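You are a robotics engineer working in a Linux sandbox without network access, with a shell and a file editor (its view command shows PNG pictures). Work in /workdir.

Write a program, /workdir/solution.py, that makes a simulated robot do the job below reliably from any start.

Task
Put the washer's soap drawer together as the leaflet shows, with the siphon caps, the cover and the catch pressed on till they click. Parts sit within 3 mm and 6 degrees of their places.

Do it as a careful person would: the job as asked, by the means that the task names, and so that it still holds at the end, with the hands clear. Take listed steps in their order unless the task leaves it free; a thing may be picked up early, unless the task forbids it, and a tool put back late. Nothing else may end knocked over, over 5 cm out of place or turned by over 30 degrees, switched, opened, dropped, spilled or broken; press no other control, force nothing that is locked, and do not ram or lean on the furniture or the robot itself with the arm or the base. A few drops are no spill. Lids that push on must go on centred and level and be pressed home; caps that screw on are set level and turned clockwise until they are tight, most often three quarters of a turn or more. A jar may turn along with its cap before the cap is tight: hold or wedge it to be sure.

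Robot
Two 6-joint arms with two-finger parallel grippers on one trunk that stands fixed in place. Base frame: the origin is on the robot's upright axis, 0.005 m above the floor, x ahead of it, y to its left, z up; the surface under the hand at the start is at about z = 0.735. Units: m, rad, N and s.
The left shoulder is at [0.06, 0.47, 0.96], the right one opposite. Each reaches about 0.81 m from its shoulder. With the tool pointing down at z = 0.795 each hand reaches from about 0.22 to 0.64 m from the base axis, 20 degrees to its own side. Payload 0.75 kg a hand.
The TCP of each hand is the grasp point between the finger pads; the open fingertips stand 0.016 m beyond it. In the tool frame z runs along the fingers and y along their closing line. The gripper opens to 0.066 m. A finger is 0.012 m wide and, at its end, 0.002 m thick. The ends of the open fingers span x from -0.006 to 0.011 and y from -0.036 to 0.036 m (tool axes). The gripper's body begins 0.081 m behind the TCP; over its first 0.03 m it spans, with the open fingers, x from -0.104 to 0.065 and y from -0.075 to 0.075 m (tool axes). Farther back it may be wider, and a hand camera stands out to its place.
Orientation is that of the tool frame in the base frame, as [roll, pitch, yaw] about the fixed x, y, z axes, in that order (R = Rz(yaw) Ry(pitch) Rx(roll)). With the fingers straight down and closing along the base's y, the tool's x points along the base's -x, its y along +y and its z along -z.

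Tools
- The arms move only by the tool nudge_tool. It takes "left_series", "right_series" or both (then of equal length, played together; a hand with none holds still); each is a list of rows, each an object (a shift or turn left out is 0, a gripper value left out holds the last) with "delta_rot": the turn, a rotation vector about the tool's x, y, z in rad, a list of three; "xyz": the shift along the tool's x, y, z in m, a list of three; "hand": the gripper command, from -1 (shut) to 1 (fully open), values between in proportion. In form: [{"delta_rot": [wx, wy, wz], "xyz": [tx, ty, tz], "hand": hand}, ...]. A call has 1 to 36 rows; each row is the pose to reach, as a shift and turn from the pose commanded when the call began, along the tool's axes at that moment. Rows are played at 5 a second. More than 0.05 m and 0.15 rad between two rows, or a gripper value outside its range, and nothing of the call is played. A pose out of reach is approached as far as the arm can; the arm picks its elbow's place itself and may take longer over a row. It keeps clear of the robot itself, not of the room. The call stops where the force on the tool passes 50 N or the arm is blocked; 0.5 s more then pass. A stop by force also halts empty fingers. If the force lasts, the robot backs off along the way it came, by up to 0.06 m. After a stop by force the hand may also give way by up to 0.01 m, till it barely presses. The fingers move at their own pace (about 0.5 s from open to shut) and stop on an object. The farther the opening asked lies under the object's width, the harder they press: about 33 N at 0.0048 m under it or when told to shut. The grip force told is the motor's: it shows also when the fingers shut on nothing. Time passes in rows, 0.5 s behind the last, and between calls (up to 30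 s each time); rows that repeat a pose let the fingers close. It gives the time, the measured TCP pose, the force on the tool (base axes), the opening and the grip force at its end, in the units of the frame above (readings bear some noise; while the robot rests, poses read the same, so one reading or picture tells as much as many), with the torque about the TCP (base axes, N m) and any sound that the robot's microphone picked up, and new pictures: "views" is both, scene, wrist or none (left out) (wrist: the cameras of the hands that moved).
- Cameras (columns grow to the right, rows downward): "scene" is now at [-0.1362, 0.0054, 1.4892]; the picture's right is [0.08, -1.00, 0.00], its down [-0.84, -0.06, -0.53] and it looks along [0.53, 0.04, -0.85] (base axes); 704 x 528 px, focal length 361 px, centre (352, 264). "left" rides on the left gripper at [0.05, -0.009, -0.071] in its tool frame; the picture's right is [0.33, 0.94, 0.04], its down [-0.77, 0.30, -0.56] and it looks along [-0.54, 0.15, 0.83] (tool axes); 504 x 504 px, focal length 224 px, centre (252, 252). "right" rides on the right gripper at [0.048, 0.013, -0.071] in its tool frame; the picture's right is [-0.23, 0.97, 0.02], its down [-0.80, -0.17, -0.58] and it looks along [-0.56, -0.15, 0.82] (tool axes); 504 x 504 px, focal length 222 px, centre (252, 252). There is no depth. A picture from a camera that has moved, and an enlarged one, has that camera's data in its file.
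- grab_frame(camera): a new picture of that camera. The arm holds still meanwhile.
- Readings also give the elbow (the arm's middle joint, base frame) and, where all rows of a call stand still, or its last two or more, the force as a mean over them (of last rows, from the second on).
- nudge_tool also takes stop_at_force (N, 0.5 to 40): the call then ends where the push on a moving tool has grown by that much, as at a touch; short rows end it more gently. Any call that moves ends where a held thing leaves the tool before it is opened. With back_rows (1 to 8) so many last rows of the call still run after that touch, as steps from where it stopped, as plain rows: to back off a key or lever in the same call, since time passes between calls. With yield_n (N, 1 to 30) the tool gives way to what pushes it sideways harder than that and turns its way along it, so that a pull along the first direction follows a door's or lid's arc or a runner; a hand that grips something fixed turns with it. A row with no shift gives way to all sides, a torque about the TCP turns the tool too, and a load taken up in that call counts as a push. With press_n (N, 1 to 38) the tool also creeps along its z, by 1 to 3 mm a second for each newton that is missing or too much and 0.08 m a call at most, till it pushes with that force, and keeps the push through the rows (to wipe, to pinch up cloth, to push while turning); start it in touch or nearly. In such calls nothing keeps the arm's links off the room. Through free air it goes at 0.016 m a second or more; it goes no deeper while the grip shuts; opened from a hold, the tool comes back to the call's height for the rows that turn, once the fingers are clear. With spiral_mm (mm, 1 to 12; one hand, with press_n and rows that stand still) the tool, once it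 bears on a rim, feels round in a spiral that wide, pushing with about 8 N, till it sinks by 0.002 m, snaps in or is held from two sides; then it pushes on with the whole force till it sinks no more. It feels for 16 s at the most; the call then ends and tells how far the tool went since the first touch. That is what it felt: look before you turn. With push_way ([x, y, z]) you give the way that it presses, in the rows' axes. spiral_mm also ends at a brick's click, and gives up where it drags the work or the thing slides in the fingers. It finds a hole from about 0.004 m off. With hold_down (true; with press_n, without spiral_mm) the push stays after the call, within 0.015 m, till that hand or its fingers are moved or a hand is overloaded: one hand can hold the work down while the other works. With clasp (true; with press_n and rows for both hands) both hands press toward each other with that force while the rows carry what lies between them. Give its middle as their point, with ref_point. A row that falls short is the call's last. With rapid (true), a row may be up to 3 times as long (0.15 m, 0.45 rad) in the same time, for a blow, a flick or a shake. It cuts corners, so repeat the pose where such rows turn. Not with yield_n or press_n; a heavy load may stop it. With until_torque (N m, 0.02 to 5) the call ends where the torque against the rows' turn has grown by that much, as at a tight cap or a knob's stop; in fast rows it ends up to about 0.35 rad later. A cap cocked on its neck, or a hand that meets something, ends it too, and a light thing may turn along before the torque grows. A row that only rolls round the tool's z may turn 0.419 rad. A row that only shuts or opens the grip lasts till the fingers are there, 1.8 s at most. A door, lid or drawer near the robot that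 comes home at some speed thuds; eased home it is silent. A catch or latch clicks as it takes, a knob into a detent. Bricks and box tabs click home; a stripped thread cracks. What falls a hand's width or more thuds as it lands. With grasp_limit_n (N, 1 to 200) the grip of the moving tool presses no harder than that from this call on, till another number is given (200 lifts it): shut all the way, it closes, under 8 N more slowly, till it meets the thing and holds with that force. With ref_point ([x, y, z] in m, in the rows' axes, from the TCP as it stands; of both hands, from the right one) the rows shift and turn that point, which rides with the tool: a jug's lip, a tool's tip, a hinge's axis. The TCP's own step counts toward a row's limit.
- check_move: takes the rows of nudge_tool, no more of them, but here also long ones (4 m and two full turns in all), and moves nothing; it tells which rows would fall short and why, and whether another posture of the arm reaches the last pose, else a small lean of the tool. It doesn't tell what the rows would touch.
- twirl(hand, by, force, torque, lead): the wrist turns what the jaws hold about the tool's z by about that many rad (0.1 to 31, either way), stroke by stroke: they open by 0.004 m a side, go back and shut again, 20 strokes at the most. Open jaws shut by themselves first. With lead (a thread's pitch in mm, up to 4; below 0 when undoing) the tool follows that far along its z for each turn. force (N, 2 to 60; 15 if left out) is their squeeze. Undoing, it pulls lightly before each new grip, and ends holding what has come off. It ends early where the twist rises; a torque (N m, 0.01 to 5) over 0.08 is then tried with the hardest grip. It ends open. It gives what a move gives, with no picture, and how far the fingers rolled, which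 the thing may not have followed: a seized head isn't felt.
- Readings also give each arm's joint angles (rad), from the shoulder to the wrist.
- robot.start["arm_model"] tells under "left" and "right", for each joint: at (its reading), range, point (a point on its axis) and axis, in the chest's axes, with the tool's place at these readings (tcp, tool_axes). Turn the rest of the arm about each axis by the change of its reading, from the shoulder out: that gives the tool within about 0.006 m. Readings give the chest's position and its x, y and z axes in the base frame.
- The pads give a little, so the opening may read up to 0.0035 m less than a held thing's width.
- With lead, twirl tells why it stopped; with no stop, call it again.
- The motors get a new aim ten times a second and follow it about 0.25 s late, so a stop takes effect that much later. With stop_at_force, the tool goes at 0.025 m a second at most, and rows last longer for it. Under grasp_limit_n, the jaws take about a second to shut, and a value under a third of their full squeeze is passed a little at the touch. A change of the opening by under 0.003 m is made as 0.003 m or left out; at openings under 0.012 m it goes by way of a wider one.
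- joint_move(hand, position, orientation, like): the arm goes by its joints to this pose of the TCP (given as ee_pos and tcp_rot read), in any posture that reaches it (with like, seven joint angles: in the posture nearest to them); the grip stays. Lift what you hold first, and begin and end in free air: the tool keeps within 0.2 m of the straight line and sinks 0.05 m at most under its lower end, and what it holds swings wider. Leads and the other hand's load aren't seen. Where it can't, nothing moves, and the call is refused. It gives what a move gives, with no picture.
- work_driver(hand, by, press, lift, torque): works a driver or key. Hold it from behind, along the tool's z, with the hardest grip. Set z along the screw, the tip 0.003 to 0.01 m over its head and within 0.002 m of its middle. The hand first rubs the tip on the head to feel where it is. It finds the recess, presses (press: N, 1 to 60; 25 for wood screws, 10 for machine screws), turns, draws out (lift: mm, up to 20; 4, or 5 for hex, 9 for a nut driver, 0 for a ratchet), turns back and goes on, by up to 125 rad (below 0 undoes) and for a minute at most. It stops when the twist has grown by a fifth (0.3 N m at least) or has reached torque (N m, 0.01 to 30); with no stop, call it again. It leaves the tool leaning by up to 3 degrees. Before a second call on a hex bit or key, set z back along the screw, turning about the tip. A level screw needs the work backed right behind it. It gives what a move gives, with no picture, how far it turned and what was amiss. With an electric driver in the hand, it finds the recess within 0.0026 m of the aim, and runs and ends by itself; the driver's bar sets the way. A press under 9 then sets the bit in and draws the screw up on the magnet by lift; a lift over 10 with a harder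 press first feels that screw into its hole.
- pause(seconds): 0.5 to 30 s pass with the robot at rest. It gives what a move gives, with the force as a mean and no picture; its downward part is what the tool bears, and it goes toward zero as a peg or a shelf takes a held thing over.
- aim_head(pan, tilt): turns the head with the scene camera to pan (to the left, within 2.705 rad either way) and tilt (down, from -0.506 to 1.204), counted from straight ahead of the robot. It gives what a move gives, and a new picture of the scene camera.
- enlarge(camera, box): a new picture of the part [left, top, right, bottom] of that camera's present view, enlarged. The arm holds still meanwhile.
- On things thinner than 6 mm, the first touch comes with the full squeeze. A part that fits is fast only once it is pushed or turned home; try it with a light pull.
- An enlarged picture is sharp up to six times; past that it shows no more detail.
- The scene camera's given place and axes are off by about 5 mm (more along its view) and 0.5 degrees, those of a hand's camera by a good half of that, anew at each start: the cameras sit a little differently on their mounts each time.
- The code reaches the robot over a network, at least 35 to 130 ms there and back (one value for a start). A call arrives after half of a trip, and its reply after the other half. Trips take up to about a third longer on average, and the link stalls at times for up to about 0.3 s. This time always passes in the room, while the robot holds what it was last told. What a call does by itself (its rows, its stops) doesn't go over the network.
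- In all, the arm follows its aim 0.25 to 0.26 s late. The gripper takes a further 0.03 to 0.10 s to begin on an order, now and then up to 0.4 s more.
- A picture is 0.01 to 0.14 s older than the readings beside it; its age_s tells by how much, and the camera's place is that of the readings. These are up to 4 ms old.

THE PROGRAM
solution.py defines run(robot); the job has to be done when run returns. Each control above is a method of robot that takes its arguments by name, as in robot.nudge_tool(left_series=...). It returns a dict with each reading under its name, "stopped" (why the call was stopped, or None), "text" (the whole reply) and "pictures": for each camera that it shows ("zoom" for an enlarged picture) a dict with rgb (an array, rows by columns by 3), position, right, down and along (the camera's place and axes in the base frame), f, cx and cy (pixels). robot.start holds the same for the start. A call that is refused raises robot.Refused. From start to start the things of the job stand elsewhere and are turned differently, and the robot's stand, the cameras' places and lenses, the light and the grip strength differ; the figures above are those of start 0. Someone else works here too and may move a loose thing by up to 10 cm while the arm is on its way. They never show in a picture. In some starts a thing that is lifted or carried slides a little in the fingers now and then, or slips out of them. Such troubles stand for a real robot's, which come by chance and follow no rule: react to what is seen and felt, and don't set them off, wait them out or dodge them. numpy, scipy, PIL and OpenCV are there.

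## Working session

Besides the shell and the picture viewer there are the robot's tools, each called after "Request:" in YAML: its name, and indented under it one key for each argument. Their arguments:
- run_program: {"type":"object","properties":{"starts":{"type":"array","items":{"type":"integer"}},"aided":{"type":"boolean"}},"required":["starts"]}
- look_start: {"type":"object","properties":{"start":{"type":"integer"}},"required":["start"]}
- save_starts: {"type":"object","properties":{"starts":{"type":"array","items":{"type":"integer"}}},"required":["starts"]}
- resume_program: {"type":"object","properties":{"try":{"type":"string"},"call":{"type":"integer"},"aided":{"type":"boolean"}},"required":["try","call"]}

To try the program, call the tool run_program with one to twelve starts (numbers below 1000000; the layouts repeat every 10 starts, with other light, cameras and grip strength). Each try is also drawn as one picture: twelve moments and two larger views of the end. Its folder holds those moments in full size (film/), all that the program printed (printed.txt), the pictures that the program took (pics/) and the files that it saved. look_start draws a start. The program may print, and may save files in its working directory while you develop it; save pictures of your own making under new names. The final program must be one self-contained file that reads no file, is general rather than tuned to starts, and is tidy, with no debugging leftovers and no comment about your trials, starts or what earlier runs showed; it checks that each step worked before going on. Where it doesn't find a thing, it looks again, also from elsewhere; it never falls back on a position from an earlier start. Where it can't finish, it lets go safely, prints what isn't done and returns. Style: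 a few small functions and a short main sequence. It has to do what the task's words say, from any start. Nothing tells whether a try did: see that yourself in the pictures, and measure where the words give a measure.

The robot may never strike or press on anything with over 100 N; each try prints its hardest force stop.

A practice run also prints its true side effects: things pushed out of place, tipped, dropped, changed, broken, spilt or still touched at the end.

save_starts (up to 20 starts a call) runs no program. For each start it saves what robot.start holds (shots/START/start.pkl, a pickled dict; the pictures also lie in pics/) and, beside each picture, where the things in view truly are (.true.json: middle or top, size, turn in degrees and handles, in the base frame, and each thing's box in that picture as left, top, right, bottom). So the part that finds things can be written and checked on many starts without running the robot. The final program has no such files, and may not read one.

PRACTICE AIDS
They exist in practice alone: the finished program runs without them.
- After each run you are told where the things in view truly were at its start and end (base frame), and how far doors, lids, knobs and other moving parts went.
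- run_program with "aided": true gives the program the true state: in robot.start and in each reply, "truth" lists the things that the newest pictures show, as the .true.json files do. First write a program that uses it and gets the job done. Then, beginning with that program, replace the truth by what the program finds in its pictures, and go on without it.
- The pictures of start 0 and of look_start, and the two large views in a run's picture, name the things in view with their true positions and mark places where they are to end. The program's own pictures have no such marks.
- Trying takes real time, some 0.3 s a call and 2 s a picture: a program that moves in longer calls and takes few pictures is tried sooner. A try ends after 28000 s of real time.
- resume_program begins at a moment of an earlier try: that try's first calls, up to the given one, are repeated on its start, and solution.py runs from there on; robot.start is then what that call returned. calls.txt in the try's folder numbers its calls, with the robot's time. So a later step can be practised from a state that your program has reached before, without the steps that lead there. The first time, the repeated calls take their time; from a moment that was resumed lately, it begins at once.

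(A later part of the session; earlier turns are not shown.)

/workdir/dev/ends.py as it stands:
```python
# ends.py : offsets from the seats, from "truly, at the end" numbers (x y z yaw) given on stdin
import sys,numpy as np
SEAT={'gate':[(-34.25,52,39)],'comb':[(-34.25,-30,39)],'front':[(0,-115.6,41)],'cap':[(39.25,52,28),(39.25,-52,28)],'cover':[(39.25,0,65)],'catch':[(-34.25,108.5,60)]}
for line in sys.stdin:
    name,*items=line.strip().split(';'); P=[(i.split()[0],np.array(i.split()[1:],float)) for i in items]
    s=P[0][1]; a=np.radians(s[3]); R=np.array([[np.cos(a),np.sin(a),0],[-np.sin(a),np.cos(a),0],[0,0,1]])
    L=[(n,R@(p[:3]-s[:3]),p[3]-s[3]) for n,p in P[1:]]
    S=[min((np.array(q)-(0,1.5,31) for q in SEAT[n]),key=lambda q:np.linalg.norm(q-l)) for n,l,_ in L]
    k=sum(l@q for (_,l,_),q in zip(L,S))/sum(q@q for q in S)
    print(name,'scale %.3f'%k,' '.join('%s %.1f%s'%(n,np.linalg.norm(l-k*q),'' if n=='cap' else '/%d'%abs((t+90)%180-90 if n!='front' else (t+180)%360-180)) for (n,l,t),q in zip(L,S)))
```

Request:
run_program:
  starts: [81230,81231,81232,81233,81234,81235,81236,81237,81238,81239,81246,81247]

```text
start 81230: the program ran to its end; ended at 871 s after 488 calls; force stops 0; side effects: none; picture: runs/059_start81230/film.png
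truly, at the start (base frame, m): soap drawer shell middle [0.507, 0.119, 0.765], turned 96.0 degrees; liquid gate middle [0.471, -0.077, 0.779], turned 112.0 degrees; powder comb middle [0.505, -0.062, 0.779], turned 121.0 degrees; drawer front middle [0.574, 0.392, 0.774], turned -178.0 degrees; siphon cap middle [0.614, -0.294, 0.745], turned -60.0 degrees; siphon cap middle [0.699, -0.256, 0.746], turned -24.0 degrees; softener cover middle [0.507, 0.27, 0.748], turned -92.0 degrees; drawer catch middle [0.611, -0.035, 0.741], turned 48.0 degrees; slotted board middle [0.512, -0.101, 0.748], turned -68.0 degrees
truly, at the end (base frame, m): soap drawer shell middle [0.325, 0.049, 0.765], turned 156.0 degrees; liquid gate middle [0.335, -0.008, 0.773], turned 156.0 degrees; powder comb middle [0.367, 0.064, 0.773], turned 156.0 degrees; drawer front middle [0.371, 0.151, 0.774], turned 156.0 degrees; siphon cap middle [0.271, 0.021, 0.763], turned -67.0 degrees; siphon cap middle [0.312, 0.111, 0.763], turned -75.0 degrees; softener cover middle [0.291, 0.066, 0.798], turned 156.0 degrees; drawer catch middle [0.313, -0.057, 0.793], turned 156.0 degrees
The soap drawer is assembled.

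start 81231: the program ran to its end; ended at 924 s after 520 calls; force stops 0; side effects: none; picture: runs/059_start81231/film.png
truly, at the start (base frame, m): soap drawer shell middle [0.475, -0.082, 0.766], turned 92.0 degrees; liquid gate middle [0.444, -0.232, 0.782], turned 91.0 degrees; powder comb middle [0.47, -0.257, 0.782], turned 85.0 degrees; drawer front middle [0.577, 0.315, 0.777], turned 89.0 degrees; siphon cap middle [0.509, -0.487, 0.745], turned -61.0 degrees; siphon cap middle [0.664, -0.321, 0.745], turned 35.0 degrees; softener cover middle [0.474, 0.117, 0.747], turned -111.0 degrees; drawer catch middle [0.578, -0.259, 0.741], turned -49.0 degrees; slotted board middle [0.46, -0.296, 0.747], turned -90.0 degrees
truly, at the end (base frame, m): soap drawer shell middle [0.326, -0.046, 0.766], turned 93.0 degrees; liquid gate middle [0.276, -0.084, 0.776], turned 93.0 degrees; powder comb middle [0.362, -0.079, 0.776], turned -87.0 degrees; drawer front middle [0.449, -0.039, 0.777], turned 93.0 degrees; siphon cap middle [0.271, -0.007, 0.764], turned -173.0 degrees; softener cover middle [0.325, -0.004, 0.803], turned -87.0 degrees; drawer catch middle [0.216, -0.088, 0.797], turned -86.0 degrees; slotted board middle [0.46, -0.296, 0.747], turned -90.0 degrees
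Setback: the gate is not where it was.
The soap drawer is assembled.

start 81232: the program ran to its end; ended at 1147 s after 600 calls; force stops 0; side effects: none; picture: runs/059_start81232/film.png
truly, at the start (base frame, m): soap drawer shell middle [0.482, -0.026, 0.774], turned 94.0 degrees; liquid gate middle [0.409, -0.236, 0.79], turned 85.0 degrees; powder comb middle [0.469, -0.249, 0.79], turned 89.0 degrees; drawer front middle [0.669, 0.178, 0.785], turned -97.0 degrees; siphon cap middle [0.618, -0.359, 0.752], turned -105.0 degrees; siphon cap middle [0.511, -0.321, 0.761], turned 88.0 degrees; softener cover middle [0.406, 0.126, 0.755], turned 95.0 degrees; slotted board middle [0.455, -0.291, 0.755], turned -93.0 degrees
truly, at the end (base frame, m): soap drawer shell middle [0.351, -0.047, 0.774], turned 93.0 degrees; liquid gate middle [0.298, -0.086, 0.784], turned 93.0 degrees; powder comb middle [0.386, -0.081, 0.784], turned 93.0 degrees; drawer front middle [0.477, -0.04, 0.785], turned 94.0 degrees; softener cover middle [0.35, -0.004, 0.812], turned 93.0 degrees; drawer catch middle [0.238, -0.09, 0.805], turned -88.0 degrees; slotted board middle [0.455, -0.291, 0.755], turned -93.0 degrees
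Setback: the catch is not where it was.
The soap drawer is assembled.

start 81233: the program ran to its end; ended at 1154 s after 593 calls; force stops 0; side effects: none; picture: runs/059_start81233/film.png
truly, at the start (base frame, m): soap drawer shell middle [0.419, 0.102, 0.766], turned -81.0 degrees; liquid gate middle [0.459, -0.048, 0.782], turned 109.0 degrees; powder comb middle [0.418, -0.072, 0.782], turned 96.0 degrees; drawer front middle [0.597, 0.518, 0.776], turned 18.0 degrees; siphon cap middle [0.718, -0.206, 0.744], turned -46.0 degrees; siphon cap middle [0.414, -0.279, 0.745], turned -135.0 degrees; softener cover middle [0.661, 0.262, 0.747], turned 73.0 degrees; drawer catch middle [0.533, -0.277, 0.74], turned 113.0 degrees; slotted board middle [0.454, -0.111, 0.747], turned -84.0 degrees
truly, at the end (base frame, m): soap drawer shell middle [0.419, 0.102, 0.766], turned -80.0 degrees; liquid gate middle [0.466, 0.147, 0.775], turned 101.0 degrees; powder comb middle [0.38, 0.131, 0.775], turned 100.0 degrees; drawer front middle [0.297, 0.08, 0.776], turned -80.0 degrees; siphon cap middle [0.371, 0.051, 0.764], turned -171.0 degrees; softener cover middle [0.425, 0.061, 0.803], turned 101.0 degrees; drawer catch middle [0.525, 0.158, 0.797], turned -80.0 degrees
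Setback: the catch does not lie as planned.
Setback: the catch does not lie as planned.
Setback: the catch does not lie as planned.
The soap drawer is assembled.

start 81234: the program ran to its end; ended at 1096 s after 614 calls; force stops 0; side effects: none; picture: runs/059_start81234/film.png
truly, at the start (base frame, m): soap drawer shell middle [0.421, 0.024, 0.778], turned 88.0 degrees; liquid gate middle [0.431, -0.17, 0.793], turned 108.0 degrees; powder comb middle [0.471, -0.147, 0.793], turned 115.0 degrees; drawer front middle [0.602, 0.305, 0.788], turned 108.0 degrees; siphon cap middle [0.407, -0.263, 0.762], turned -103.0 degrees; siphon cap middle [0.426, -0.068, 0.757], turned -113.0 degrees; softener cover middle [0.457, 0.323, 0.76], turned -30.0 degrees; drawer catch middle [0.607, -0.111, 0.753], turned 102.0 degrees; slotted board middle [0.46, -0.197, 0.76], turned -65.0 degrees
truly, at the end (base frame, m): soap drawer shell middle [0.357, 0.086, 0.778], turned 148.0 degrees; liquid gate middle [0.36, 0.024, 0.787], turned 148.0 degrees; powder comb middle [0.404, 0.094, 0.787], turned 148.0 degrees; drawer front middle [0.422, 0.187, 0.788], turned 148.0 degrees; siphon cap middle [0.353, 0.153, 0.776], turned -89.0 degrees; softener cover middle [0.324, 0.109, 0.814], turned 148.0 degrees; drawer catch middle [0.329, -0.025, 0.808], turned 148.0 degrees; slotted board middle [0.457, -0.199, 0.76], turned -65.0 degrees
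Setback: the right arm stopped: stopped in row 6 (right hand): the held thing left the tool; the commanded pose is now the measured one.
Setback: the right arm stopped: stopped in row 5 (right hand): the held thing left the tool; the commanded pose is now the measured one.
Setback: the right arm stopped: stopped in row 7 (right hand): the held thing left the tool; the commanded pose is now the measured one.
The soap drawer is assembled.

start 81235: the program ran to its end; ended at 962 s after 537 calls; force stops 0; side effects: none; picture: runs/059_start81235/film.png
truly, at the start (base frame, m): soap drawer shell middle [0.5, -0.073, 0.772], turned 68.0 degrees; liquid gate middle [0.338, -0.315, 0.786], turned -85.0 degrees; powder comb middle [0.414, -0.303, 0.786], turned 96.0 degrees; drawer front middle [0.528, 0.296, 0.782], turned 83.0 degrees; siphon cap middle [0.594, -0.254, 0.754], turned 12.0 degrees; siphon cap middle [0.588, -0.413, 0.754], turned -20.0 degrees; softener cover middle [0.565, 0.096, 0.756], turned -108.0 degrees; drawer catch middle [0.633, -0.168, 0.75], turned 170.0 degrees; slotted board middle [0.39, -0.343, 0.756], turned -84.0 degrees
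truly, at the end (base frame, m): soap drawer shell middle [0.352, -0.05, 0.772], turned 158.0 degrees; liquid gate middle [0.365, -0.105, 0.781], turned -22.0 degrees; powder comb middle [0.392, -0.035, 0.781], turned -22.0 degrees; drawer front middle [0.392, 0.052, 0.782], turned 159.0 degrees; siphon cap middle [0.336, 0.01, 0.771], turned 57.0 degrees; softener cover middle [0.318, -0.035, 0.805], turned 158.0 degrees; drawer catch middle [0.345, -0.155, 0.8], turned -22.0 degrees; slotted board middle [0.389, -0.343, 0.756], turned -84.0 degrees
Setback: the right arm stopped: stopped in row 7 (right hand): the held thing left the tool; the commanded pose is now the measured one.
The soap drawer is assembled.

start 81236: the program ran to its end; ended at 1081 s after 594 calls; force stops 0; side effects: none; picture: runs/059_start81236/film.png
truly, at the start (base frame, m): soap drawer shell middle [0.486, -0.012, 0.762], turned -1.0 degrees; liquid gate middle [0.456, -0.308, 0.777], turned 98.0 degrees; powder comb middle [0.494, -0.285, 0.777], turned 87.0 degrees; drawer front middle [0.665, 0.259, 0.772], turned 77.0 degrees; siphon cap middle [0.389, -0.336, 0.743], turned -125.0 degrees; siphon cap middle [0.596, -0.29, 0.743], turned -142.0 degrees; softener cover middle [0.49, 0.295, 0.745], turned 138.0 degrees; drawer catch middle [0.502, -0.447, 0.738], turned -171.0 degrees; slotted board middle [0.5, -0.325, 0.745], turned -83.0 degrees
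truly, at the end (base frame, m): soap drawer shell middle [0.349, -0.077, 0.762], turned 28.0 degrees; liquid gate middle [0.297, -0.05, 0.771], turned 28.0 degrees; powder comb middle [0.335, -0.119, 0.771], turned -152.0 degrees; drawer front middle [0.403, -0.176, 0.772], turned 28.0 degrees; siphon cap middle [0.407, -0.105, 0.76], turned -53.0 degrees; softener cover middle [0.384, -0.06, 0.796], turned -152.0 degrees; drawer catch middle [0.272, -0.001, 0.79], turned 29.0 degrees; slotted board middle [0.5, -0.325, 0.745], turned -83.0 degrees
Setback: the catch is not where it was.
The soap drawer is assembled.

start 81237: the program ran to its end; ended at 1134 s after 601 calls; force stops 0; side effects: none; picture: runs/059_start81237/film.png
truly, at the start (base frame, m): soap drawer shell middle [0.549, -0.011, 0.781], turned 69.0 degrees; liquid gate middle [0.544, -0.208, 0.796], turned 44.0 degrees; powder comb middle [0.58, -0.234, 0.796], turned 33.0 degrees; drawer front middle [0.464, 0.357, 0.791], turned 150.0 degrees; siphon cap middle [0.581, -0.37, 0.76], turned 85.0 degrees; siphon cap middle [0.652, -0.176, 0.76], turned 38.0 degrees; softener cover middle [0.401, 0.153, 0.762], turned 93.0 degrees; drawer catch middle [0.599, 0.19, 0.755], turned 114.0 degrees; slotted board middle [0.536, -0.259, 0.762], turned -136.0 degrees
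truly, at the end (base frame, m): soap drawer shell middle [0.398, -0.03, 0.781], turned 98.0 degrees; liquid gate middle [0.351, -0.071, 0.79], turned 98.0 degrees; powder comb middle [0.435, -0.06, 0.79], turned 98.0 degrees; drawer front middle [0.52, -0.014, 0.791], turned 98.0 degrees; siphon cap middle [0.34, 0.004, 0.779], turned -129.0 degrees; softener cover middle [0.394, 0.011, 0.817], turned -83.0 degrees; drawer catch middle [0.292, -0.08, 0.811], turned 98.0 degrees; slotted board middle [0.536, -0.259, 0.762], turned -136.0 degrees
Setback: the rear cap lies where no hand gets at it.
The soap drawer is assembled.

start 81238: the program ran to its end; ended at 1074 s after 564 calls; force stops 0; side effects: none; picture: runs/059_start81238/film.png
truly, at the start (base frame, m): soap drawer shell middle [0.548, 0.033, 0.771], turned 95.0 degrees; liquid gate middle [0.484, -0.208, 0.786], turned 101.0 degrees; powder comb middle [0.523, -0.202, 0.786], turned 99.0 degrees; drawer front middle [0.432, 0.297, 0.781], turned 15.0 degrees; siphon cap middle [0.579, -0.093, 0.749], turned 51.0 degrees; siphon cap middle [0.419, -0.274, 0.749], turned 167.0 degrees; softener cover middle [0.522, 0.171, 0.751], turned -84.0 degrees; drawer catch middle [0.398, -0.222, 0.745], turned 129.0 degrees; slotted board middle [0.524, -0.244, 0.751], turned -79.0 degrees
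truly, at the end (base frame, m): soap drawer shell middle [0.324, -0.027, 0.771], turned 95.0 degrees; liquid gate middle [0.274, -0.067, 0.78], turned 95.0 degrees; powder comb middle [0.36, -0.06, 0.78], turned 95.0 degrees; drawer front middle [0.448, -0.017, 0.781], turned 95.0 degrees; siphon cap middle [0.268, 0.01, 0.768], turned -60.0 degrees; softener cover middle [0.322, 0.015, 0.808], turned -85.0 degrees; drawer catch middle [0.214, -0.072, 0.801], turned -85.0 degrees; slotted board middle [0.521, -0.244, 0.751], turned -79.0 degrees
Setback: the shell does not lie as planned.
Setback: the catch does not lie as planned.
The soap drawer is assembled.

start 81239: the program ran to its end; ended at 1109 s after 570 calls; force stops 0; side effects: none; picture: runs/059_start81239/film.png
truly, at the start (base frame, m): soap drawer shell middle [0.438, -0.07, 0.774], turned 91.0 degrees; liquid gate middle [0.544, -0.312, 0.789], turned 80.0 degrees; powder comb middle [0.605, -0.323, 0.789], turned 80.0 degrees; drawer front middle [0.624, 0.291, 0.784], turned 7.0 degrees; siphon cap middle [0.637, -0.163, 0.753], turned 22.0 degrees; siphon cap middle [0.425, -0.462, 0.753], turned -48.0 degrees; softener cover middle [0.444, 0.092, 0.755], turned -92.0 degrees; drawer catch middle [0.598, -0.022, 0.748], turned -81.0 degrees; slotted board middle [0.567, -0.358, 0.755], turned -100.0 degrees
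truly, at the end (base frame, m): soap drawer shell middle [0.324, -0.08, 0.774], turned 90.0 degrees; liquid gate middle [0.271, -0.117, 0.783], turned -90.0 degrees; powder comb middle [0.357, -0.115, 0.783], turned 91.0 degrees; drawer front middle [0.446, -0.079, 0.784], turned 91.0 degrees; siphon cap middle [0.271, -0.04, 0.772], turned -74.0 degrees; softener cover middle [0.325, -0.039, 0.81], turned -89.0 degrees; drawer catch middle [0.213, -0.117, 0.804], turned -90.0 degrees; slotted board middle [0.564, -0.358, 0.755], turned -100.0 degrees
Setback: the cover is not where it was.
Setback: the gate does not lie as planned.
The soap drawer is assembled.

start 81246: the program ran to its end; ended at 1127 s after 611 calls; force stops 0; side effects: none; picture: runs/059_start81246/film.png
truly, at the start (base frame, m): soap drawer shell middle [0.486, -0.012, 0.762], turned -1.0 degrees; liquid gate middle [0.456, -0.308, 0.777], turned 98.0 degrees; powder comb middle [0.494, -0.285, 0.777], turned 87.0 degrees; drawer front middle [0.665, 0.259, 0.772], turned 77.0 degrees; siphon cap middle [0.386, -0.337, 0.743], turned -118.0 degrees; siphon cap middle [0.592, -0.286, 0.743], turned -153.0 degrees; softener cover middle [0.49, 0.295, 0.745], turned 138.0 degrees; drawer catch middle [0.502, -0.447, 0.738], turned -171.0 degrees; slotted board middle [0.5, -0.325, 0.745], turned -83.0 degrees
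truly, at the end (base frame, m): soap drawer shell middle [0.341, -0.076, 0.762], turned 29.0 degrees; liquid gate middle [0.288, -0.05, 0.771], turned 29.0 degrees; powder comb middle [0.327, -0.119, 0.771], turned -151.0 degrees; drawer front middle [0.397, -0.174, 0.772], turned 29.0 degrees; siphon cap middle [0.4, -0.103, 0.76], turned -73.0 degrees; softener cover middle [0.375, -0.059, 0.796], turned 29.0 degrees; drawer catch middle [0.262, -0.002, 0.79], turned 30.0 degrees; slotted board middle [0.5, -0.325, 0.745], turned -83.0 degrees
Setback: the cover does not lie as planned.
The soap drawer is assembled.

start 81247: the program ran to its end; ended at 1281 s after 702 calls; force stops 0; side effects: none; picture: runs/059_start81247/film.png
truly, at the start (base frame, m): soap drawer shell middle [0.549, -0.011, 0.781], turned 69.0 degrees; liquid gate middle [0.544, -0.208, 0.796], turned 44.0 degrees; powder comb middle [0.58, -0.234, 0.796], turned 33.0 degrees; drawer front middle [0.464, 0.357, 0.791], turned 150.0 degrees; siphon cap middle [0.578, -0.326, 0.764], turned -73.0 degrees; siphon cap middle [0.653, -0.174, 0.76], turned 32.0 degrees; softener cover middle [0.401, 0.153, 0.762], turned 93.0 degrees; drawer catch middle [0.599, 0.19, 0.755], turned 114.0 degrees; slotted board middle [0.536, -0.259, 0.762], turned -136.0 degrees
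truly, at the end (base frame, m): soap drawer shell middle [0.374, -0.031, 0.781], turned 99.0 degrees; liquid gate middle [0.328, -0.074, 0.79], turned 99.0 degrees; powder comb middle [0.413, -0.061, 0.79], turned 99.0 degrees; drawer front middle [0.496, -0.012, 0.791], turned 99.0 degrees; siphon cap middle [0.316, 0.001, 0.779], turned -46.0 degrees; softener cover middle [0.369, 0.009, 0.817], turned -81.0 degrees; drawer catch middle [0.27, -0.084, 0.811], turned 99.0 degrees; slotted board middle [0.536, -0.259, 0.762], turned -136.0 degrees
Setback: the shell does not lie as planned.
Setback: the front cap is not between the fingers.
Setback: the front cap lies where no hand gets at it.
Setback: the front cap is not between the fingers.
Setback: the comb is not where it was.
The soap drawer is assembled.
```

```bash
cd /workdir && python3 dev/ends.py <<'EOF'
81230;shell 325 49 765 156;gate 335 -8 773 156;comb 367 64 773 156;front 371 151 774 156;cap 271 21 763 0;cap 312 111 763 0;cover 291 66 798 156;catch 313 -57 793 156
81231;shell 326 -46 766 93;gate 276 -84 776 93;comb 362 -79 776 -87;front 449 -39 777 93;cap 271 -7 764 0;cover 325 -4 803 -87;catch 216 -88 797 -86
81232;shell 351 -47 774 93;gate 298 -86 784 93;comb 386 -81 784 93;front 477 -40 785 94;cover 350 -4 812 93;catch 238 -90 805 -88
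81233;shell 419 102 766 -80;gate 466 147 775 101;comb 380 131 775 100;front 297 80 776 -80;cap 371 51 764 0;cover 425 61 803 101;catch 525 158 797 -80
81234;shell 357 86 778 148;gate 360 24 787 148;comb 404 94 787 148;front 422 187 788 148;cap 353 153 776 0;cover 324 109 814 148;catch 329 -25 808 148
81235;shell 352 -50 772 158;gate 365 -105 781 -22;comb 392 -35 781 -22;front 392 52 782 159;cap 336 10 771 0;cover 318 -35 805 158;catch 345 -155 800 -22
81236;shell 349 -77 762 28;gate 297 -50 771 28;comb 335 -119 771 -152;front 403 -176 772 28;cap 407 -105 760 0;cover 384 -60 796 -152;catch 272 -1 790 29
81237;shell 398 -30 781 98;gate 351 -71 790 98;comb 435 -60 790 98;front 520 -14 791 98;cap 340 4 779 0;cover 394 11 817 -83;catch 292 -80 811 98
81238;shell 324 -27 771 95;gate 274 -67 780 95;comb 360 -60 780 95;front 448 -17 781 95;cap 268 10 768 0;cover 322 15 808 -85;catch 214 -72 801 -85
81239;shell 324 -80 774 90;gate 271 -117 783 -90;comb 357 -115 783 91;front 446 -79 784 91;cap 271 -40 772 0;cover 325 -39 810 -89;catch 213 -117 804 -90
81246;shell 341 -76 762 29;gate 288 -50 771 29;comb 327 -119 771 -151;front 397 -174 772 29;cap 400 -103 760 0;cover 375 -59 796 29;catch 262 -2 790 30
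81247;shell 374 -31 781 99;gate 328 -74 790 99;comb 413 -61 790 99;front 496 -12 791 99;cap 316 1 779 0;cover 369 9 817 -81;catch 270 -84 811 99
EOF
cat > dev/leaf.py <<'EOF'
import glob,cv2,numpy as np,sys
out=[]
for r in sys.argv[1:]:
  for d in sorted(glob.glob(f'/workdir/runs/{r}_*')):
    im=cv2.resize(cv2.imread(sorted(glob.glob(d+'/film/*.png'))[-1]),(704,528),interpolation=cv2.INTER_CUBIC)
    p=cv2.copyMakeBorder(im,60,0,0,0,cv2.BORDER_REPLICATE)
    e=cv2.GaussianBlur(abs(cv2.Laplacian(cv2.GaussianBlur(cv2.cvtColor(p[:220],cv2.COLOR_BGR2GRAY),(0,0),1),cv2.CV_32F)),(0,0),3)
    x,y=cv2.minMaxLoc(cv2.matchTemplate(e,np.ones((100,140),np.float32),cv2.TM_CCORR))[3]
    out.append(cv2.getRectSubPix(p,(170,130),(x+70,y+50)))
c=9; out+=[out[0]*0]*(-len(out)%c); cv2.imwrite('/tmp/s.png',np.vstack([np.hstack(out[i:i+c]) for i in range(0,len(out),c)]))
EOF
python3 dev/leaf.py 057 058 059 && cp /tmp/s.png /tmp/leaf.png && python3 dev/caps.py 059
```

```text
81230 scale 0.954 gate 0.5/0 comb 0.9/0 front 0.8/0 cap 1.2 cap 1.0 cover 0.8/0 catch 0.7/0
81231 scale 1.051 gate 2.1/0 comb 2.3/0 front 0.7/0 cap 1.3 cover 1.5/0 catch 0.7/1
81232 scale 1.078 gate 1.7/0 comb 1.9/0 front 0.5/1 cover 1.6/0 catch 0.4/1
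81233 scale 1.062 gate 0.7/1 comb 1.2/0 front 0.9/0 cap 1.4 cover 1.0/1 catch 0.7/0
81234 scale 1.022 gate 1.1/0 comb 1.1/0 front 1.7/0 cap 1.6 cover 1.3/0 catch 0.6/0
81235 scale 0.937 gate 2.0/0 comb 1.7/0 front 1.3/1 cap 1.9 cover 1.2/0 catch 1.2/0
81236 scale 0.966 gate 1.4/0 comb 1.6/0 front 1.3/0 cap 1.0 cover 1.5/0 catch 0.8/1
81237 scale 1.044 gate 1.9/0 comb 1.2/0 front 1.4/0 cap 1.4 cover 0.6/1 catch 1.1/0
81238 scale 1.058 gate 0.9/0 comb 0.7/0 front 1.1/0 cap 0.9 cover 1.1/0 catch 1.2/0
81239 scale 1.043 gate 1.5/0 comb 1.0/1 front 1.1/1 cap 1.5 cover 0.8/1 catch 1.4/0
81246 scale 0.968 gate 1.5/0 comb 1.3/0 front 1.6/0 cap 1.1 cover 1.1/0 catch 0.5/1
81247 scale 1.044 gate 1.0/0 comb 1.1/0 front 1.3/0 cap 1.3 cover 0.9/0 catch 0.8/0
```

View /tmp/leaf.png

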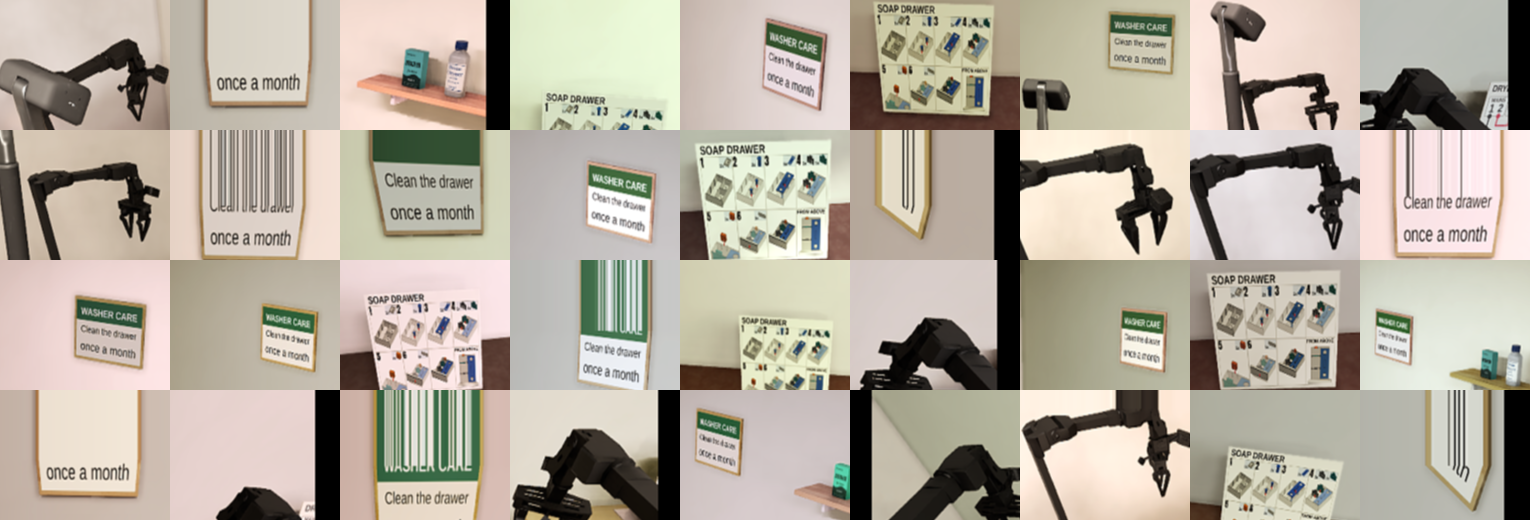

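View /tmp/s.png

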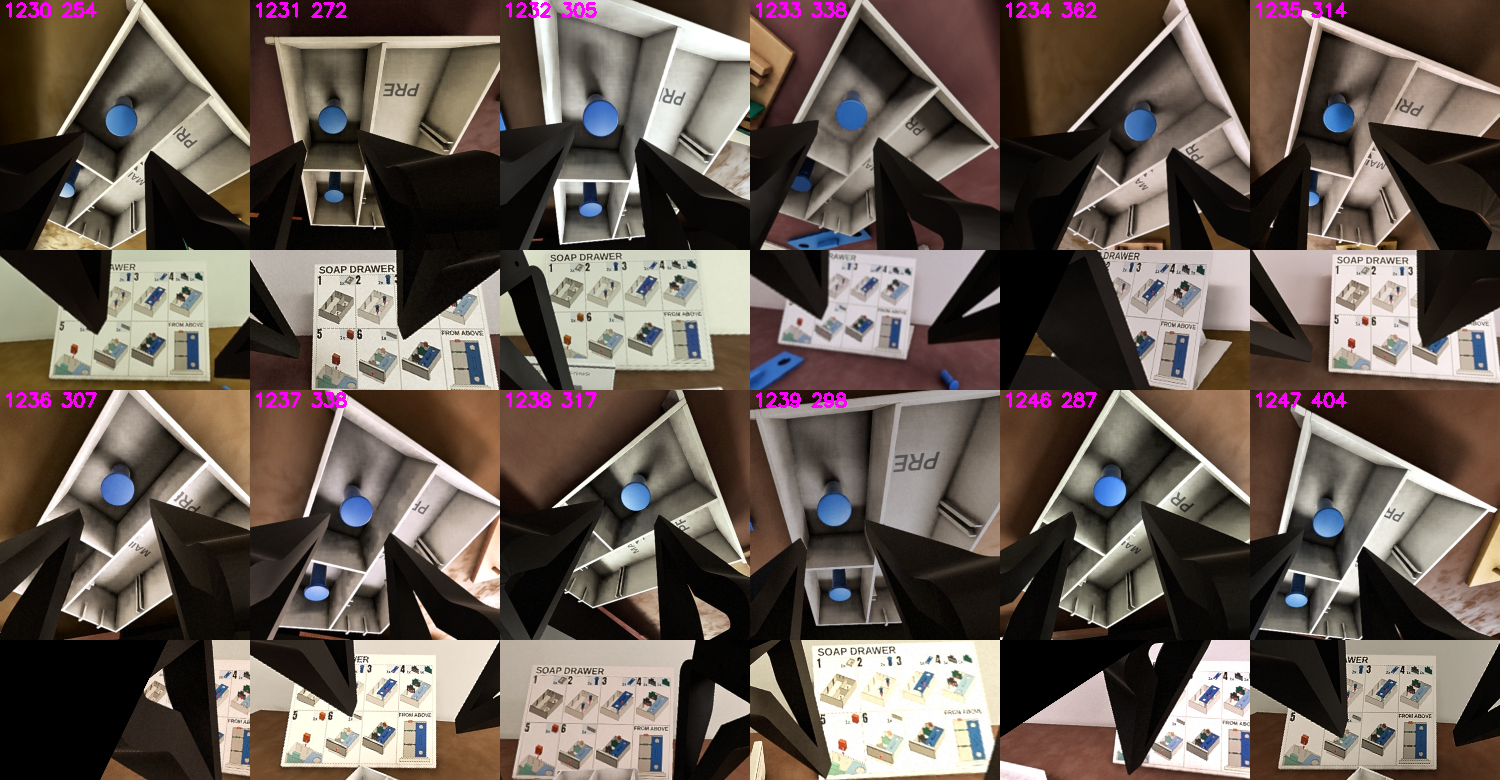

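Request:
run_program:
  starts: [412370,98761,530982,271833,904414,666015,137526,750007,318648,845299,222227,590116]

```text
start 412370: the program ran to its end; ended at 1060 s after 569 calls; force stops 0; side effects: none; picture: runs/060_start412370/film.png
truly, at the start (base frame, m): soap drawer shell middle [0.507, 0.119, 0.765], turned 96.0 degrees; liquid gate middle [0.471, -0.077, 0.779], turned 112.0 degrees; powder comb middle [0.505, -0.063, 0.779], turned 121.0 degrees; drawer front middle [0.575, 0.392, 0.774], turned -178.0 degrees; siphon cap middle [0.614, -0.294, 0.745], turned -60.0 degrees; siphon cap middle [0.707, -0.252, 0.745], turned -35.0 degrees; softener cover middle [0.507, 0.27, 0.748], turned -92.0 degrees; drawer catch middle [0.611, -0.035, 0.741], turned 48.0 degrees; slotted board middle [0.511, -0.102, 0.748], turned -68.0 degrees
truly, at the end (base frame, m): soap drawer shell middle [0.328, 0.041, 0.765], turned 156.0 degrees; liquid gate middle [0.339, -0.016, 0.773], turned 156.0 degrees; powder comb middle [0.369, 0.055, 0.773], turned 156.0 degrees; drawer front middle [0.375, 0.143, 0.774], turned 156.0 degrees; siphon cap middle [0.315, 0.103, 0.763], turned -86.0 degrees; softener cover middle [0.294, 0.058, 0.798], turned 156.0 degrees; drawer catch middle [0.316, -0.065, 0.793], turned 157.0 degrees
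Setback: the comb does not lie as planned.
Setback: the comb is not where it was.
Setback: the gate does not lie as planned.
Setback: the left arm stopped: stopped in row 10 (left hand): the held thing left the tool; the commanded pose is now the measured one.
The soap drawer is assembled.

start 98761: the program ran to its end; ended at 989 s after 565 calls; force stops 0; side effects: none; picture: runs/060_start98761/film.png
truly, at the start (base frame, m): soap drawer shell middle [0.475, -0.082, 0.766], turned 92.0 degrees; liquid gate middle [0.444, -0.232, 0.782], turned 91.0 degrees; powder comb middle [0.47, -0.257, 0.782], turned 85.0 degrees; drawer front middle [0.577, 0.315, 0.777], turned 89.0 degrees; siphon cap middle [0.491, -0.468, 0.745], turned -46.0 degrees; siphon cap middle [0.666, -0.326, 0.745], turned 35.0 degrees; softener cover middle [0.474, 0.117, 0.747], turned -111.0 degrees; drawer catch middle [0.578, -0.259, 0.741], turned -49.0 degrees; slotted board middle [0.46, -0.296, 0.747], turned -90.0 degrees
truly, at the end (base frame, m): soap drawer shell middle [0.326, -0.048, 0.766], turned 91.0 degrees; liquid gate middle [0.274, -0.084, 0.776], turned 91.0 degrees; powder comb middle [0.36, -0.082, 0.776], turned -89.0 degrees; drawer front middle [0.449, -0.045, 0.777], turned 92.0 degrees; siphon cap middle [0.272, -0.008, 0.764], turned -70.0 degrees; softener cover middle [0.326, -0.006, 0.803], turned -89.0 degrees; drawer catch middle [0.215, -0.086, 0.797], turned 92.0 degrees; slotted board middle [0.46, -0.296, 0.747], turned -90.0 degrees
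Setback: the catch does not lie as planned.
The soap drawer is assembled.

start 530982: the program ran to its end; ended at 1110 s after 601 calls; force stops 0; side effects: none; picture: runs/060_start530982/film.png
truly, at the start (base frame, m): soap drawer shell middle [0.482, -0.026, 0.774], turned 94.0 degrees; liquid gate middle [0.409, -0.236, 0.79], turned 85.0 degrees; powder comb middle [0.469, -0.249, 0.79], turned 89.0 degrees; drawer front middle [0.67, 0.178, 0.785], turned -97.0 degrees; siphon cap middle [0.605, -0.352, 0.752], turned -99.0 degrees; siphon cap middle [0.511, -0.321, 0.761], turned 88.0 degrees; softener cover middle [0.406, 0.126, 0.755], turned 95.0 degrees; drawer catch middle [0.644, -0.123, 0.748], turned -175.0 degrees; slotted board middle [0.455, -0.291, 0.755], turned -93.0 degrees
truly, at the end (base frame, m): soap drawer shell middle [0.358, -0.058, 0.774], turned 90.0 degrees; liquid gate middle [0.303, -0.095, 0.784], turned 90.0 degrees; powder comb middle [0.392, -0.094, 0.784], turned -90.0 degrees; drawer front middle [0.484, -0.058, 0.785], turned 90.0 degrees; softener cover middle [0.359, -0.016, 0.812], turned 90.0 degrees; drawer catch middle [0.243, -0.095, 0.805], turned 90.0 degrees; slotted board middle [0.455, -0.291, 0.755], turned -93.0 degrees
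Setback: the catch is not between the fingers.
The soap drawer is assembled.

start 271833: the program ran to its end; ended at 916 s after 495 calls; force stops 0; side effects: none; picture: runs/060_start271833/film.png
truly, at the start (base frame, m): soap drawer shell middle [0.419, 0.102, 0.766], turned -81.0 degrees; liquid gate middle [0.459, -0.048, 0.782], turned 109.0 degrees; powder comb middle [0.418, -0.072, 0.782], turned 96.0 degrees; drawer front middle [0.597, 0.518, 0.776], turned 18.0 degrees; siphon cap middle [0.721, -0.203, 0.745], turned -34.0 degrees; siphon cap middle [0.395, -0.289, 0.745], turned 24.0 degrees; softener cover middle [0.661, 0.262, 0.747], turned 73.0 degrees; drawer catch middle [0.533, -0.277, 0.74], turned 113.0 degrees; slotted board middle [0.454, -0.111, 0.747], turned -84.0 degrees
truly, at the end (base frame, m): soap drawer shell middle [0.417, 0.098, 0.766], turned -82.0 degrees; liquid gate middle [0.465, 0.142, 0.775], turned 98.0 degrees; powder comb middle [0.379, 0.129, 0.775], turned 98.0 degrees; drawer front middle [0.294, 0.08, 0.776], turned -82.0 degrees; siphon cap middle [0.367, 0.049, 0.764], turned 53.0 degrees; softener cover middle [0.422, 0.057, 0.803], turned 98.0 degrees; drawer catch middle [0.525, 0.151, 0.797], turned -82.0 degrees
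The soap drawer is assembled.

start 904414: the program ran to its end; ended at 936 s after 522 calls; force stops 0; side effects: none; picture: runs/060_start904414/film.png
truly, at the start (base frame, m): soap drawer shell middle [0.421, 0.024, 0.778], turned 88.0 degrees; liquid gate middle [0.431, -0.17, 0.793], turned 108.0 degrees; powder comb middle [0.471, -0.147, 0.793], turned 115.0 degrees; drawer front middle [0.602, 0.304, 0.788], turned 108.0 degrees; siphon cap middle [0.405, -0.263, 0.762], turned -109.0 degrees; siphon cap middle [0.427, -0.075, 0.757], turned 110.0 degrees; softener cover middle [0.457, 0.322, 0.76], turned -30.0 degrees; drawer catch middle [0.607, -0.111, 0.753], turned 102.0 degrees; slotted board middle [0.46, -0.197, 0.76], turned -65.0 degrees
truly, at the end (base frame, m): soap drawer shell middle [0.353, 0.022, 0.778], turned 116.0 degrees; liquid gate middle [0.323, -0.031, 0.787], turned 116.0 degrees; powder comb middle [0.397, 0.006, 0.787], turned 116.0 degrees; drawer front middle [0.461, 0.074, 0.788], turned 116.0 degrees; siphon cap middle [0.289, 0.035, 0.776], turned 72.0 degrees; softener cover middle [0.337, 0.058, 0.814], turned -64.0 degrees; drawer catch middle [0.271, -0.058, 0.808], turned 116.0 degrees; slotted board middle [0.457, -0.199, 0.76], turned -65.0 degrees
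The soap drawer is assembled.

start 666015: the program ran to its end; ended at 1001 s after 553 calls; force stops 0; side effects: none; picture: runs/060_start666015/film.png
truly, at the start (base frame, m): soap drawer shell middle [0.5, -0.073, 0.772], turned 68.0 degrees; liquid gate middle [0.338, -0.315, 0.786], turned -85.0 degrees; powder comb middle [0.413, -0.303, 0.786], turned 96.0 degrees; drawer front middle [0.528, 0.296, 0.782], turned 83.0 degrees; siphon cap middle [0.592, -0.26, 0.754], turned -6.0 degrees; siphon cap middle [0.591, -0.407, 0.754], turned 99.0 degrees; softener cover middle [0.565, 0.095, 0.756], turned -108.0 degrees; drawer catch middle [0.633, -0.168, 0.75], turned 170.0 degrees; slotted board middle [0.389, -0.343, 0.756], turned -84.0 degrees
truly, at the end (base frame, m): soap drawer shell middle [0.358, -0.059, 0.772], turned 157.0 degrees; liquid gate middle [0.37, -0.115, 0.781], turned -23.0 degrees; powder comb middle [0.4, -0.044, 0.781], turned -23.0 degrees; drawer front middle [0.402, 0.041, 0.782], turned 157.0 degrees; siphon cap middle [0.344, 0.002, 0.771], turned -175.0 degrees; softener cover middle [0.325, -0.043, 0.805], turned 157.0 degrees; drawer catch middle [0.348, -0.163, 0.8], turned -24.0 degrees; slotted board middle [0.389, -0.343, 0.756], turned -84.0 degrees
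The soap drawer is assembled.

start 137526: the program ran to its end; ended at 1069 s after 619 calls; force stops 0; side effects: none; picture: runs/060_start137526/film.png
truly, at the start (base frame, m): soap drawer shell middle [0.486, -0.011, 0.762], turned -1.0 degrees; liquid gate middle [0.456, -0.308, 0.777], turned 98.0 degrees; powder comb middle [0.494, -0.284, 0.777], turned 87.0 degrees; drawer front middle [0.665, 0.26, 0.772], turned 77.0 degrees; siphon cap middle [0.383, -0.334, 0.743], turned -124.0 degrees; siphon cap middle [0.592, -0.289, 0.743], turned -135.0 degrees; softener cover middle [0.489, 0.296, 0.745], turned 138.0 degrees; drawer catch middle [0.502, -0.446, 0.738], turned -171.0 degrees; slotted board middle [0.5, -0.325, 0.745], turned -83.0 degrees
truly, at the end (base frame, m): soap drawer shell middle [0.329, -0.076, 0.762], turned 31.0 degrees; liquid gate middle [0.275, -0.051, 0.771], turned 31.0 degrees; powder comb middle [0.317, -0.118, 0.771], turned -149.0 degrees; drawer front middle [0.388, -0.172, 0.772], turned 31.0 degrees; siphon cap middle [0.388, -0.1, 0.76], turned -159.0 degrees; softener cover middle [0.362, -0.057, 0.796], turned -149.0 degrees; drawer catch middle [0.247, -0.005, 0.79], turned -150.0 degrees; slotted board middle [0.5, -0.325, 0.745], turned -83.0 degrees
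The soap drawer is assembled.

start 750007: the program ran to its end; ended at 1085 s after 580 calls; force stops 0; side effects: none; picture: runs/060_start750007/film.png
truly, at the start (base frame, m): soap drawer shell middle [0.549, -0.011, 0.781], turned 69.0 degrees; liquid gate middle [0.544, -0.208, 0.796], turned 44.0 degrees; powder comb middle [0.58, -0.233, 0.796], turned 33.0 degrees; drawer front middle [0.464, 0.357, 0.791], turned 150.0 degrees; siphon cap middle [0.572, -0.39, 0.76], turned -137.0 degrees; siphon cap middle [0.653, -0.176, 0.76], turned 38.0 degrees; softener cover middle [0.401, 0.153, 0.762], turned 93.0 degrees; drawer catch middle [0.599, 0.19, 0.755], turned 114.0 degrees; slotted board middle [0.536, -0.259, 0.762], turned -136.0 degrees
truly, at the end (base frame, m): soap drawer shell middle [0.403, -0.029, 0.781], turned 98.0 degrees; liquid gate middle [0.356, -0.071, 0.79], turned 98.0 degrees; powder comb middle [0.441, -0.06, 0.79], turned 98.0 degrees; drawer front middle [0.525, -0.014, 0.791], turned 98.0 degrees; siphon cap middle [0.345, 0.004, 0.779], turned -72.0 degrees; softener cover middle [0.399, 0.012, 0.817], turned -83.0 degrees; drawer catch middle [0.297, -0.079, 0.811], turned 98.0 degrees; slotted board middle [0.536, -0.259, 0.762], turned -136.0 degrees
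Setback: the catch is not where it was.
The soap drawer is assembled.

start 318648: the program ran to its end; ended at 1049 s after 531 calls; force stops 0; side effects: none; picture: runs/060_start318648/film.png
truly, at the start (base frame, m): soap drawer shell middle [0.548, 0.033, 0.771], turned 95.0 degrees; liquid gate middle [0.484, -0.208, 0.786], turned 101.0 degrees; powder comb middle [0.523, -0.202, 0.786], turned 99.0 degrees; drawer front middle [0.432, 0.297, 0.781], turned 15.0 degrees; siphon cap middle [0.582, -0.096, 0.749], turned 51.0 degrees; siphon cap middle [0.417, -0.276, 0.749], turned 179.0 degrees; softener cover middle [0.522, 0.171, 0.751], turned -84.0 degrees; drawer catch middle [0.398, -0.222, 0.745], turned 129.0 degrees; slotted board middle [0.524, -0.244, 0.751], turned -79.0 degrees; leaflet middle [0.806, 0.087, 0.868], turned -90.0 degrees
truly, at the end (base frame, m): soap drawer shell middle [0.342, -0.025, 0.771], turned 97.0 degrees; liquid gate middle [0.294, -0.066, 0.78], turned -83.0 degrees; powder comb middle [0.38, -0.056, 0.78], turned 97.0 degrees; drawer front middle [0.465, -0.01, 0.781], turned 97.0 degrees; siphon cap middle [0.284, 0.01, 0.768], turned -50.0 degrees; softener cover middle [0.339, 0.017, 0.808], turned -83.0 degrees; drawer catch middle [0.234, -0.074, 0.801], turned -84.0 degrees; slotted board middle [0.522, -0.244, 0.751], turned -79.0 degrees
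Setback: the shell does not lie as planned.
The soap drawer is assembled.

start 845299: the program ran to its end; ended at 1164 s after 648 calls; force stops 0; side effects: none; picture: runs/060_start845299/film.png
truly, at the start (base frame, m): soap drawer shell middle [0.438, -0.07, 0.774], turned 91.0 degrees; liquid gate middle [0.544, -0.312, 0.789], turned 80.0 degrees; powder comb middle [0.605, -0.323, 0.789], turned 80.0 degrees; drawer front middle [0.624, 0.291, 0.784], turned 7.0 degrees; siphon cap middle [0.636, -0.158, 0.753], turned 22.0 degrees; siphon cap middle [0.422, -0.461, 0.753], turned -55.0 degrees; softener cover middle [0.444, 0.092, 0.755], turned -92.0 degrees; drawer catch middle [0.598, -0.022, 0.748], turned -81.0 degrees; slotted board middle [0.567, -0.358, 0.755], turned -100.0 degrees
truly, at the end (base frame, m): soap drawer shell middle [0.332, -0.068, 0.774], turned 91.0 degrees; liquid gate middle [0.28, -0.104, 0.783], turned -89.0 degrees; powder comb middle [0.366, -0.103, 0.783], turned 91.0 degrees; drawer front middle [0.454, -0.066, 0.784], turned 91.0 degrees; siphon cap middle [0.279, -0.028, 0.772], turned -127.0 degrees; softener cover middle [0.333, -0.027, 0.81], turned -89.0 degrees; drawer catch middle [0.221, -0.106, 0.804], turned -90.0 degrees; slotted board middle [0.567, -0.358, 0.755], turned -100.0 degrees
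Setback: the front is not where it was.
The soap drawer is assembled.

start 222227: the program ran to its end; ended at 411 s after 108 calls; force stops 0; side effects: none; picture: runs/060_start222227/film.png
truly, at the start (base frame, m): soap drawer shell middle [0.549, -0.011, 0.781], turned 69.0 degrees; liquid gate middle [0.544, -0.208, 0.796], turned 44.0 degrees; powder comb middle [0.58, -0.234, 0.796], turned 33.0 degrees; drawer front middle [0.464, 0.357, 0.791], turned 150.0 degrees; siphon cap middle [0.577, -0.396, 0.76], turned -116.0 degrees; siphon cap middle [0.651, -0.177, 0.76], turned 49.0 degrees; softener cover middle [0.401, 0.153, 0.762], turned 93.0 degrees; drawer catch middle [0.599, 0.19, 0.755], turned 114.0 degrees; slotted board middle [0.536, -0.259, 0.762], turned -136.0 degrees
truly, at the end (base frame, m): soap drawer shell middle [0.519, -0.017, 0.781], turned 69.0 degrees; liquid gate middle [0.544, -0.208, 0.796], turned 44.0 degrees; powder comb middle [0.58, -0.234, 0.796], turned 33.0 degrees; drawer front middle [0.464, 0.357, 0.791], turned 150.0 degrees; siphon cap middle [0.577, -0.396, 0.76], turned -116.0 degrees; siphon cap middle [0.651, -0.177, 0.76], turned 49.0 degrees; softener cover middle [0.401, 0.153, 0.762], turned 93.0 degrees; drawer catch middle [0.599, 0.19, 0.755], turned 114.0 degrees; slotted board middle [0.536, -0.259, 0.762], turned -136.0 degrees
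Setback: the shell did not show well enough.
Setback: the shell did not show well enough.
Setback: the shell did not show well enough.
Not done: rear cap, front cap, cover, comb, gate, catch, front.

start 590116: the program ran to its end; ended at 1145 s after 615 calls; force stops 0; side effects: none; picture: runs/060_start590116/film.png
truly, at the start (base frame, m): soap drawer shell middle [0.486, -0.012, 0.762], turned -1.0 degrees; liquid gate middle [0.456, -0.308, 0.777], turned 98.0 degrees; powder comb middle [0.494, -0.285, 0.777], turned 87.0 degrees; drawer front middle [0.665, 0.259, 0.772], turned 77.0 degrees; siphon cap middle [0.385, -0.335, 0.743], turned -125.0 degrees; siphon cap middle [0.594, -0.286, 0.743], turned -153.0 degrees; softener cover middle [0.49, 0.295, 0.745], turned 138.0 degrees; drawer catch middle [0.502, -0.447, 0.738], turned -171.0 degrees; slotted board middle [0.5, -0.325, 0.745], turned -83.0 degrees
truly, at the end (base frame, m): soap drawer shell middle [0.348, -0.075, 0.762], turned 29.0 degrees; liquid gate middle [0.296, -0.048, 0.771], turned 29.0 degrees; powder comb middle [0.334, -0.117, 0.771], turned -151.0 degrees; drawer front middle [0.401, -0.175, 0.772], turned 29.0 degrees; siphon cap middle [0.358, -0.014, 0.76], turned -129.0 degrees; siphon cap middle [0.406, -0.102, 0.76], turned 145.0 degrees; softener cover middle [0.382, -0.058, 0.796], turned 28.0 degrees; drawer catch middle [0.269, 0.0, 0.79], turned 29.0 degrees; slotted board middle [0.5, -0.325, 0.745], turned -83.0 degrees
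Setback: the cover is not where it was.
The soap drawer is assembled.
```

```bash
cd /workdir && cmp solution.py /tmp/solution_v055.py && head -32 solution.py && grep -nE "note\(|truth|pickle|open\(|debug|TODO|trial|start [0-9]|print\(" solution.py
```

```text
"""Assembles the washer's soap drawer with two arms, guided by the hand cameras.

Parts are found by colour and measured by fitting their edges. Each is taken by a hand that
can seat it (laid down and taken anew where need be), steered in while both cameras watch,
pressed home and checked.
"""
import collections
import contextlib
import functools
import itertools
import re

import cv2
import numpy as np
from scipy.optimize import least_squares
from scipy.spatial import ConvexHull
from scipy.spatial.transform import Rotation

MM, DEG = 0.001, np.pi / 180
X, Y, Z = np.eye(3)
inv, norm = np.linalg.inv, np.linalg.norm
DICE = np.random.default_rng(0)


class Setback(Exception):
    """A step did not work out; it may be tried again."""


# ---------------------------------------------------------------- geometry

def unit(v):
    return v / (norm(v, axis=-1, keepdims=True) + 1e-12)
1743:            print(f'Setback: {setback}.')
1756:    print(f"Not done: {', '.join(left)}." if left else 'The soap drawer is assembled.')
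```

```bash
cd /workdir && cmp solution.py /tmp/solution_v055.py && cp -r src /tmp/src_v055; cat dev/pics.py; python3 dev/pics.py 060_start222227 6 250 1 36; cat dev/res.py
```

```text
# pics.py RUN cols size from to [step] : montage of the program's own pictures
import sys,glob,cv2,numpy as np,os
run,cols,size,a,b=sys.argv[1],*map(int,sys.argv[2:6]); step=int(sys.argv[6]) if len(sys.argv)>6 else 1
ims=[]
fs=sorted(glob.glob(f'/workdir/runs/{run}/pics/*.png'),key=lambda f:int(os.path.basename(f).split('_')[0]))
for f in [f for f in fs if a<=int(os.path.basename(f).split('_')[0])<=b][::step]:
    im=cv2.resize(cv2.imread(f),(size,size),interpolation=cv2.INTER_AREA); cv2.putText(im,os.path.basename(f)[:-4],(3,14),0,.5,(255,0,255),1); ims.append(im)
while len(ims)%cols: ims.append(ims[0]*0)
cv2.imwrite('/tmp/s.png',np.vstack([np.hstack(ims[i:i+cols]) for i in range(0,len(ims),cols)]))
def only_survey(robot):
    cell = Cell(robot)
    persist(cell, 3, calibrate) and persist(cell, 4, survey)
    log('FOUND', *[(p.name, truth_err(p, p.T) if p.T is not None else None) for p in cell.loose[-4:]], [p.name for p in cell.things if p.T is None])
run = guarded(only_survey)
```

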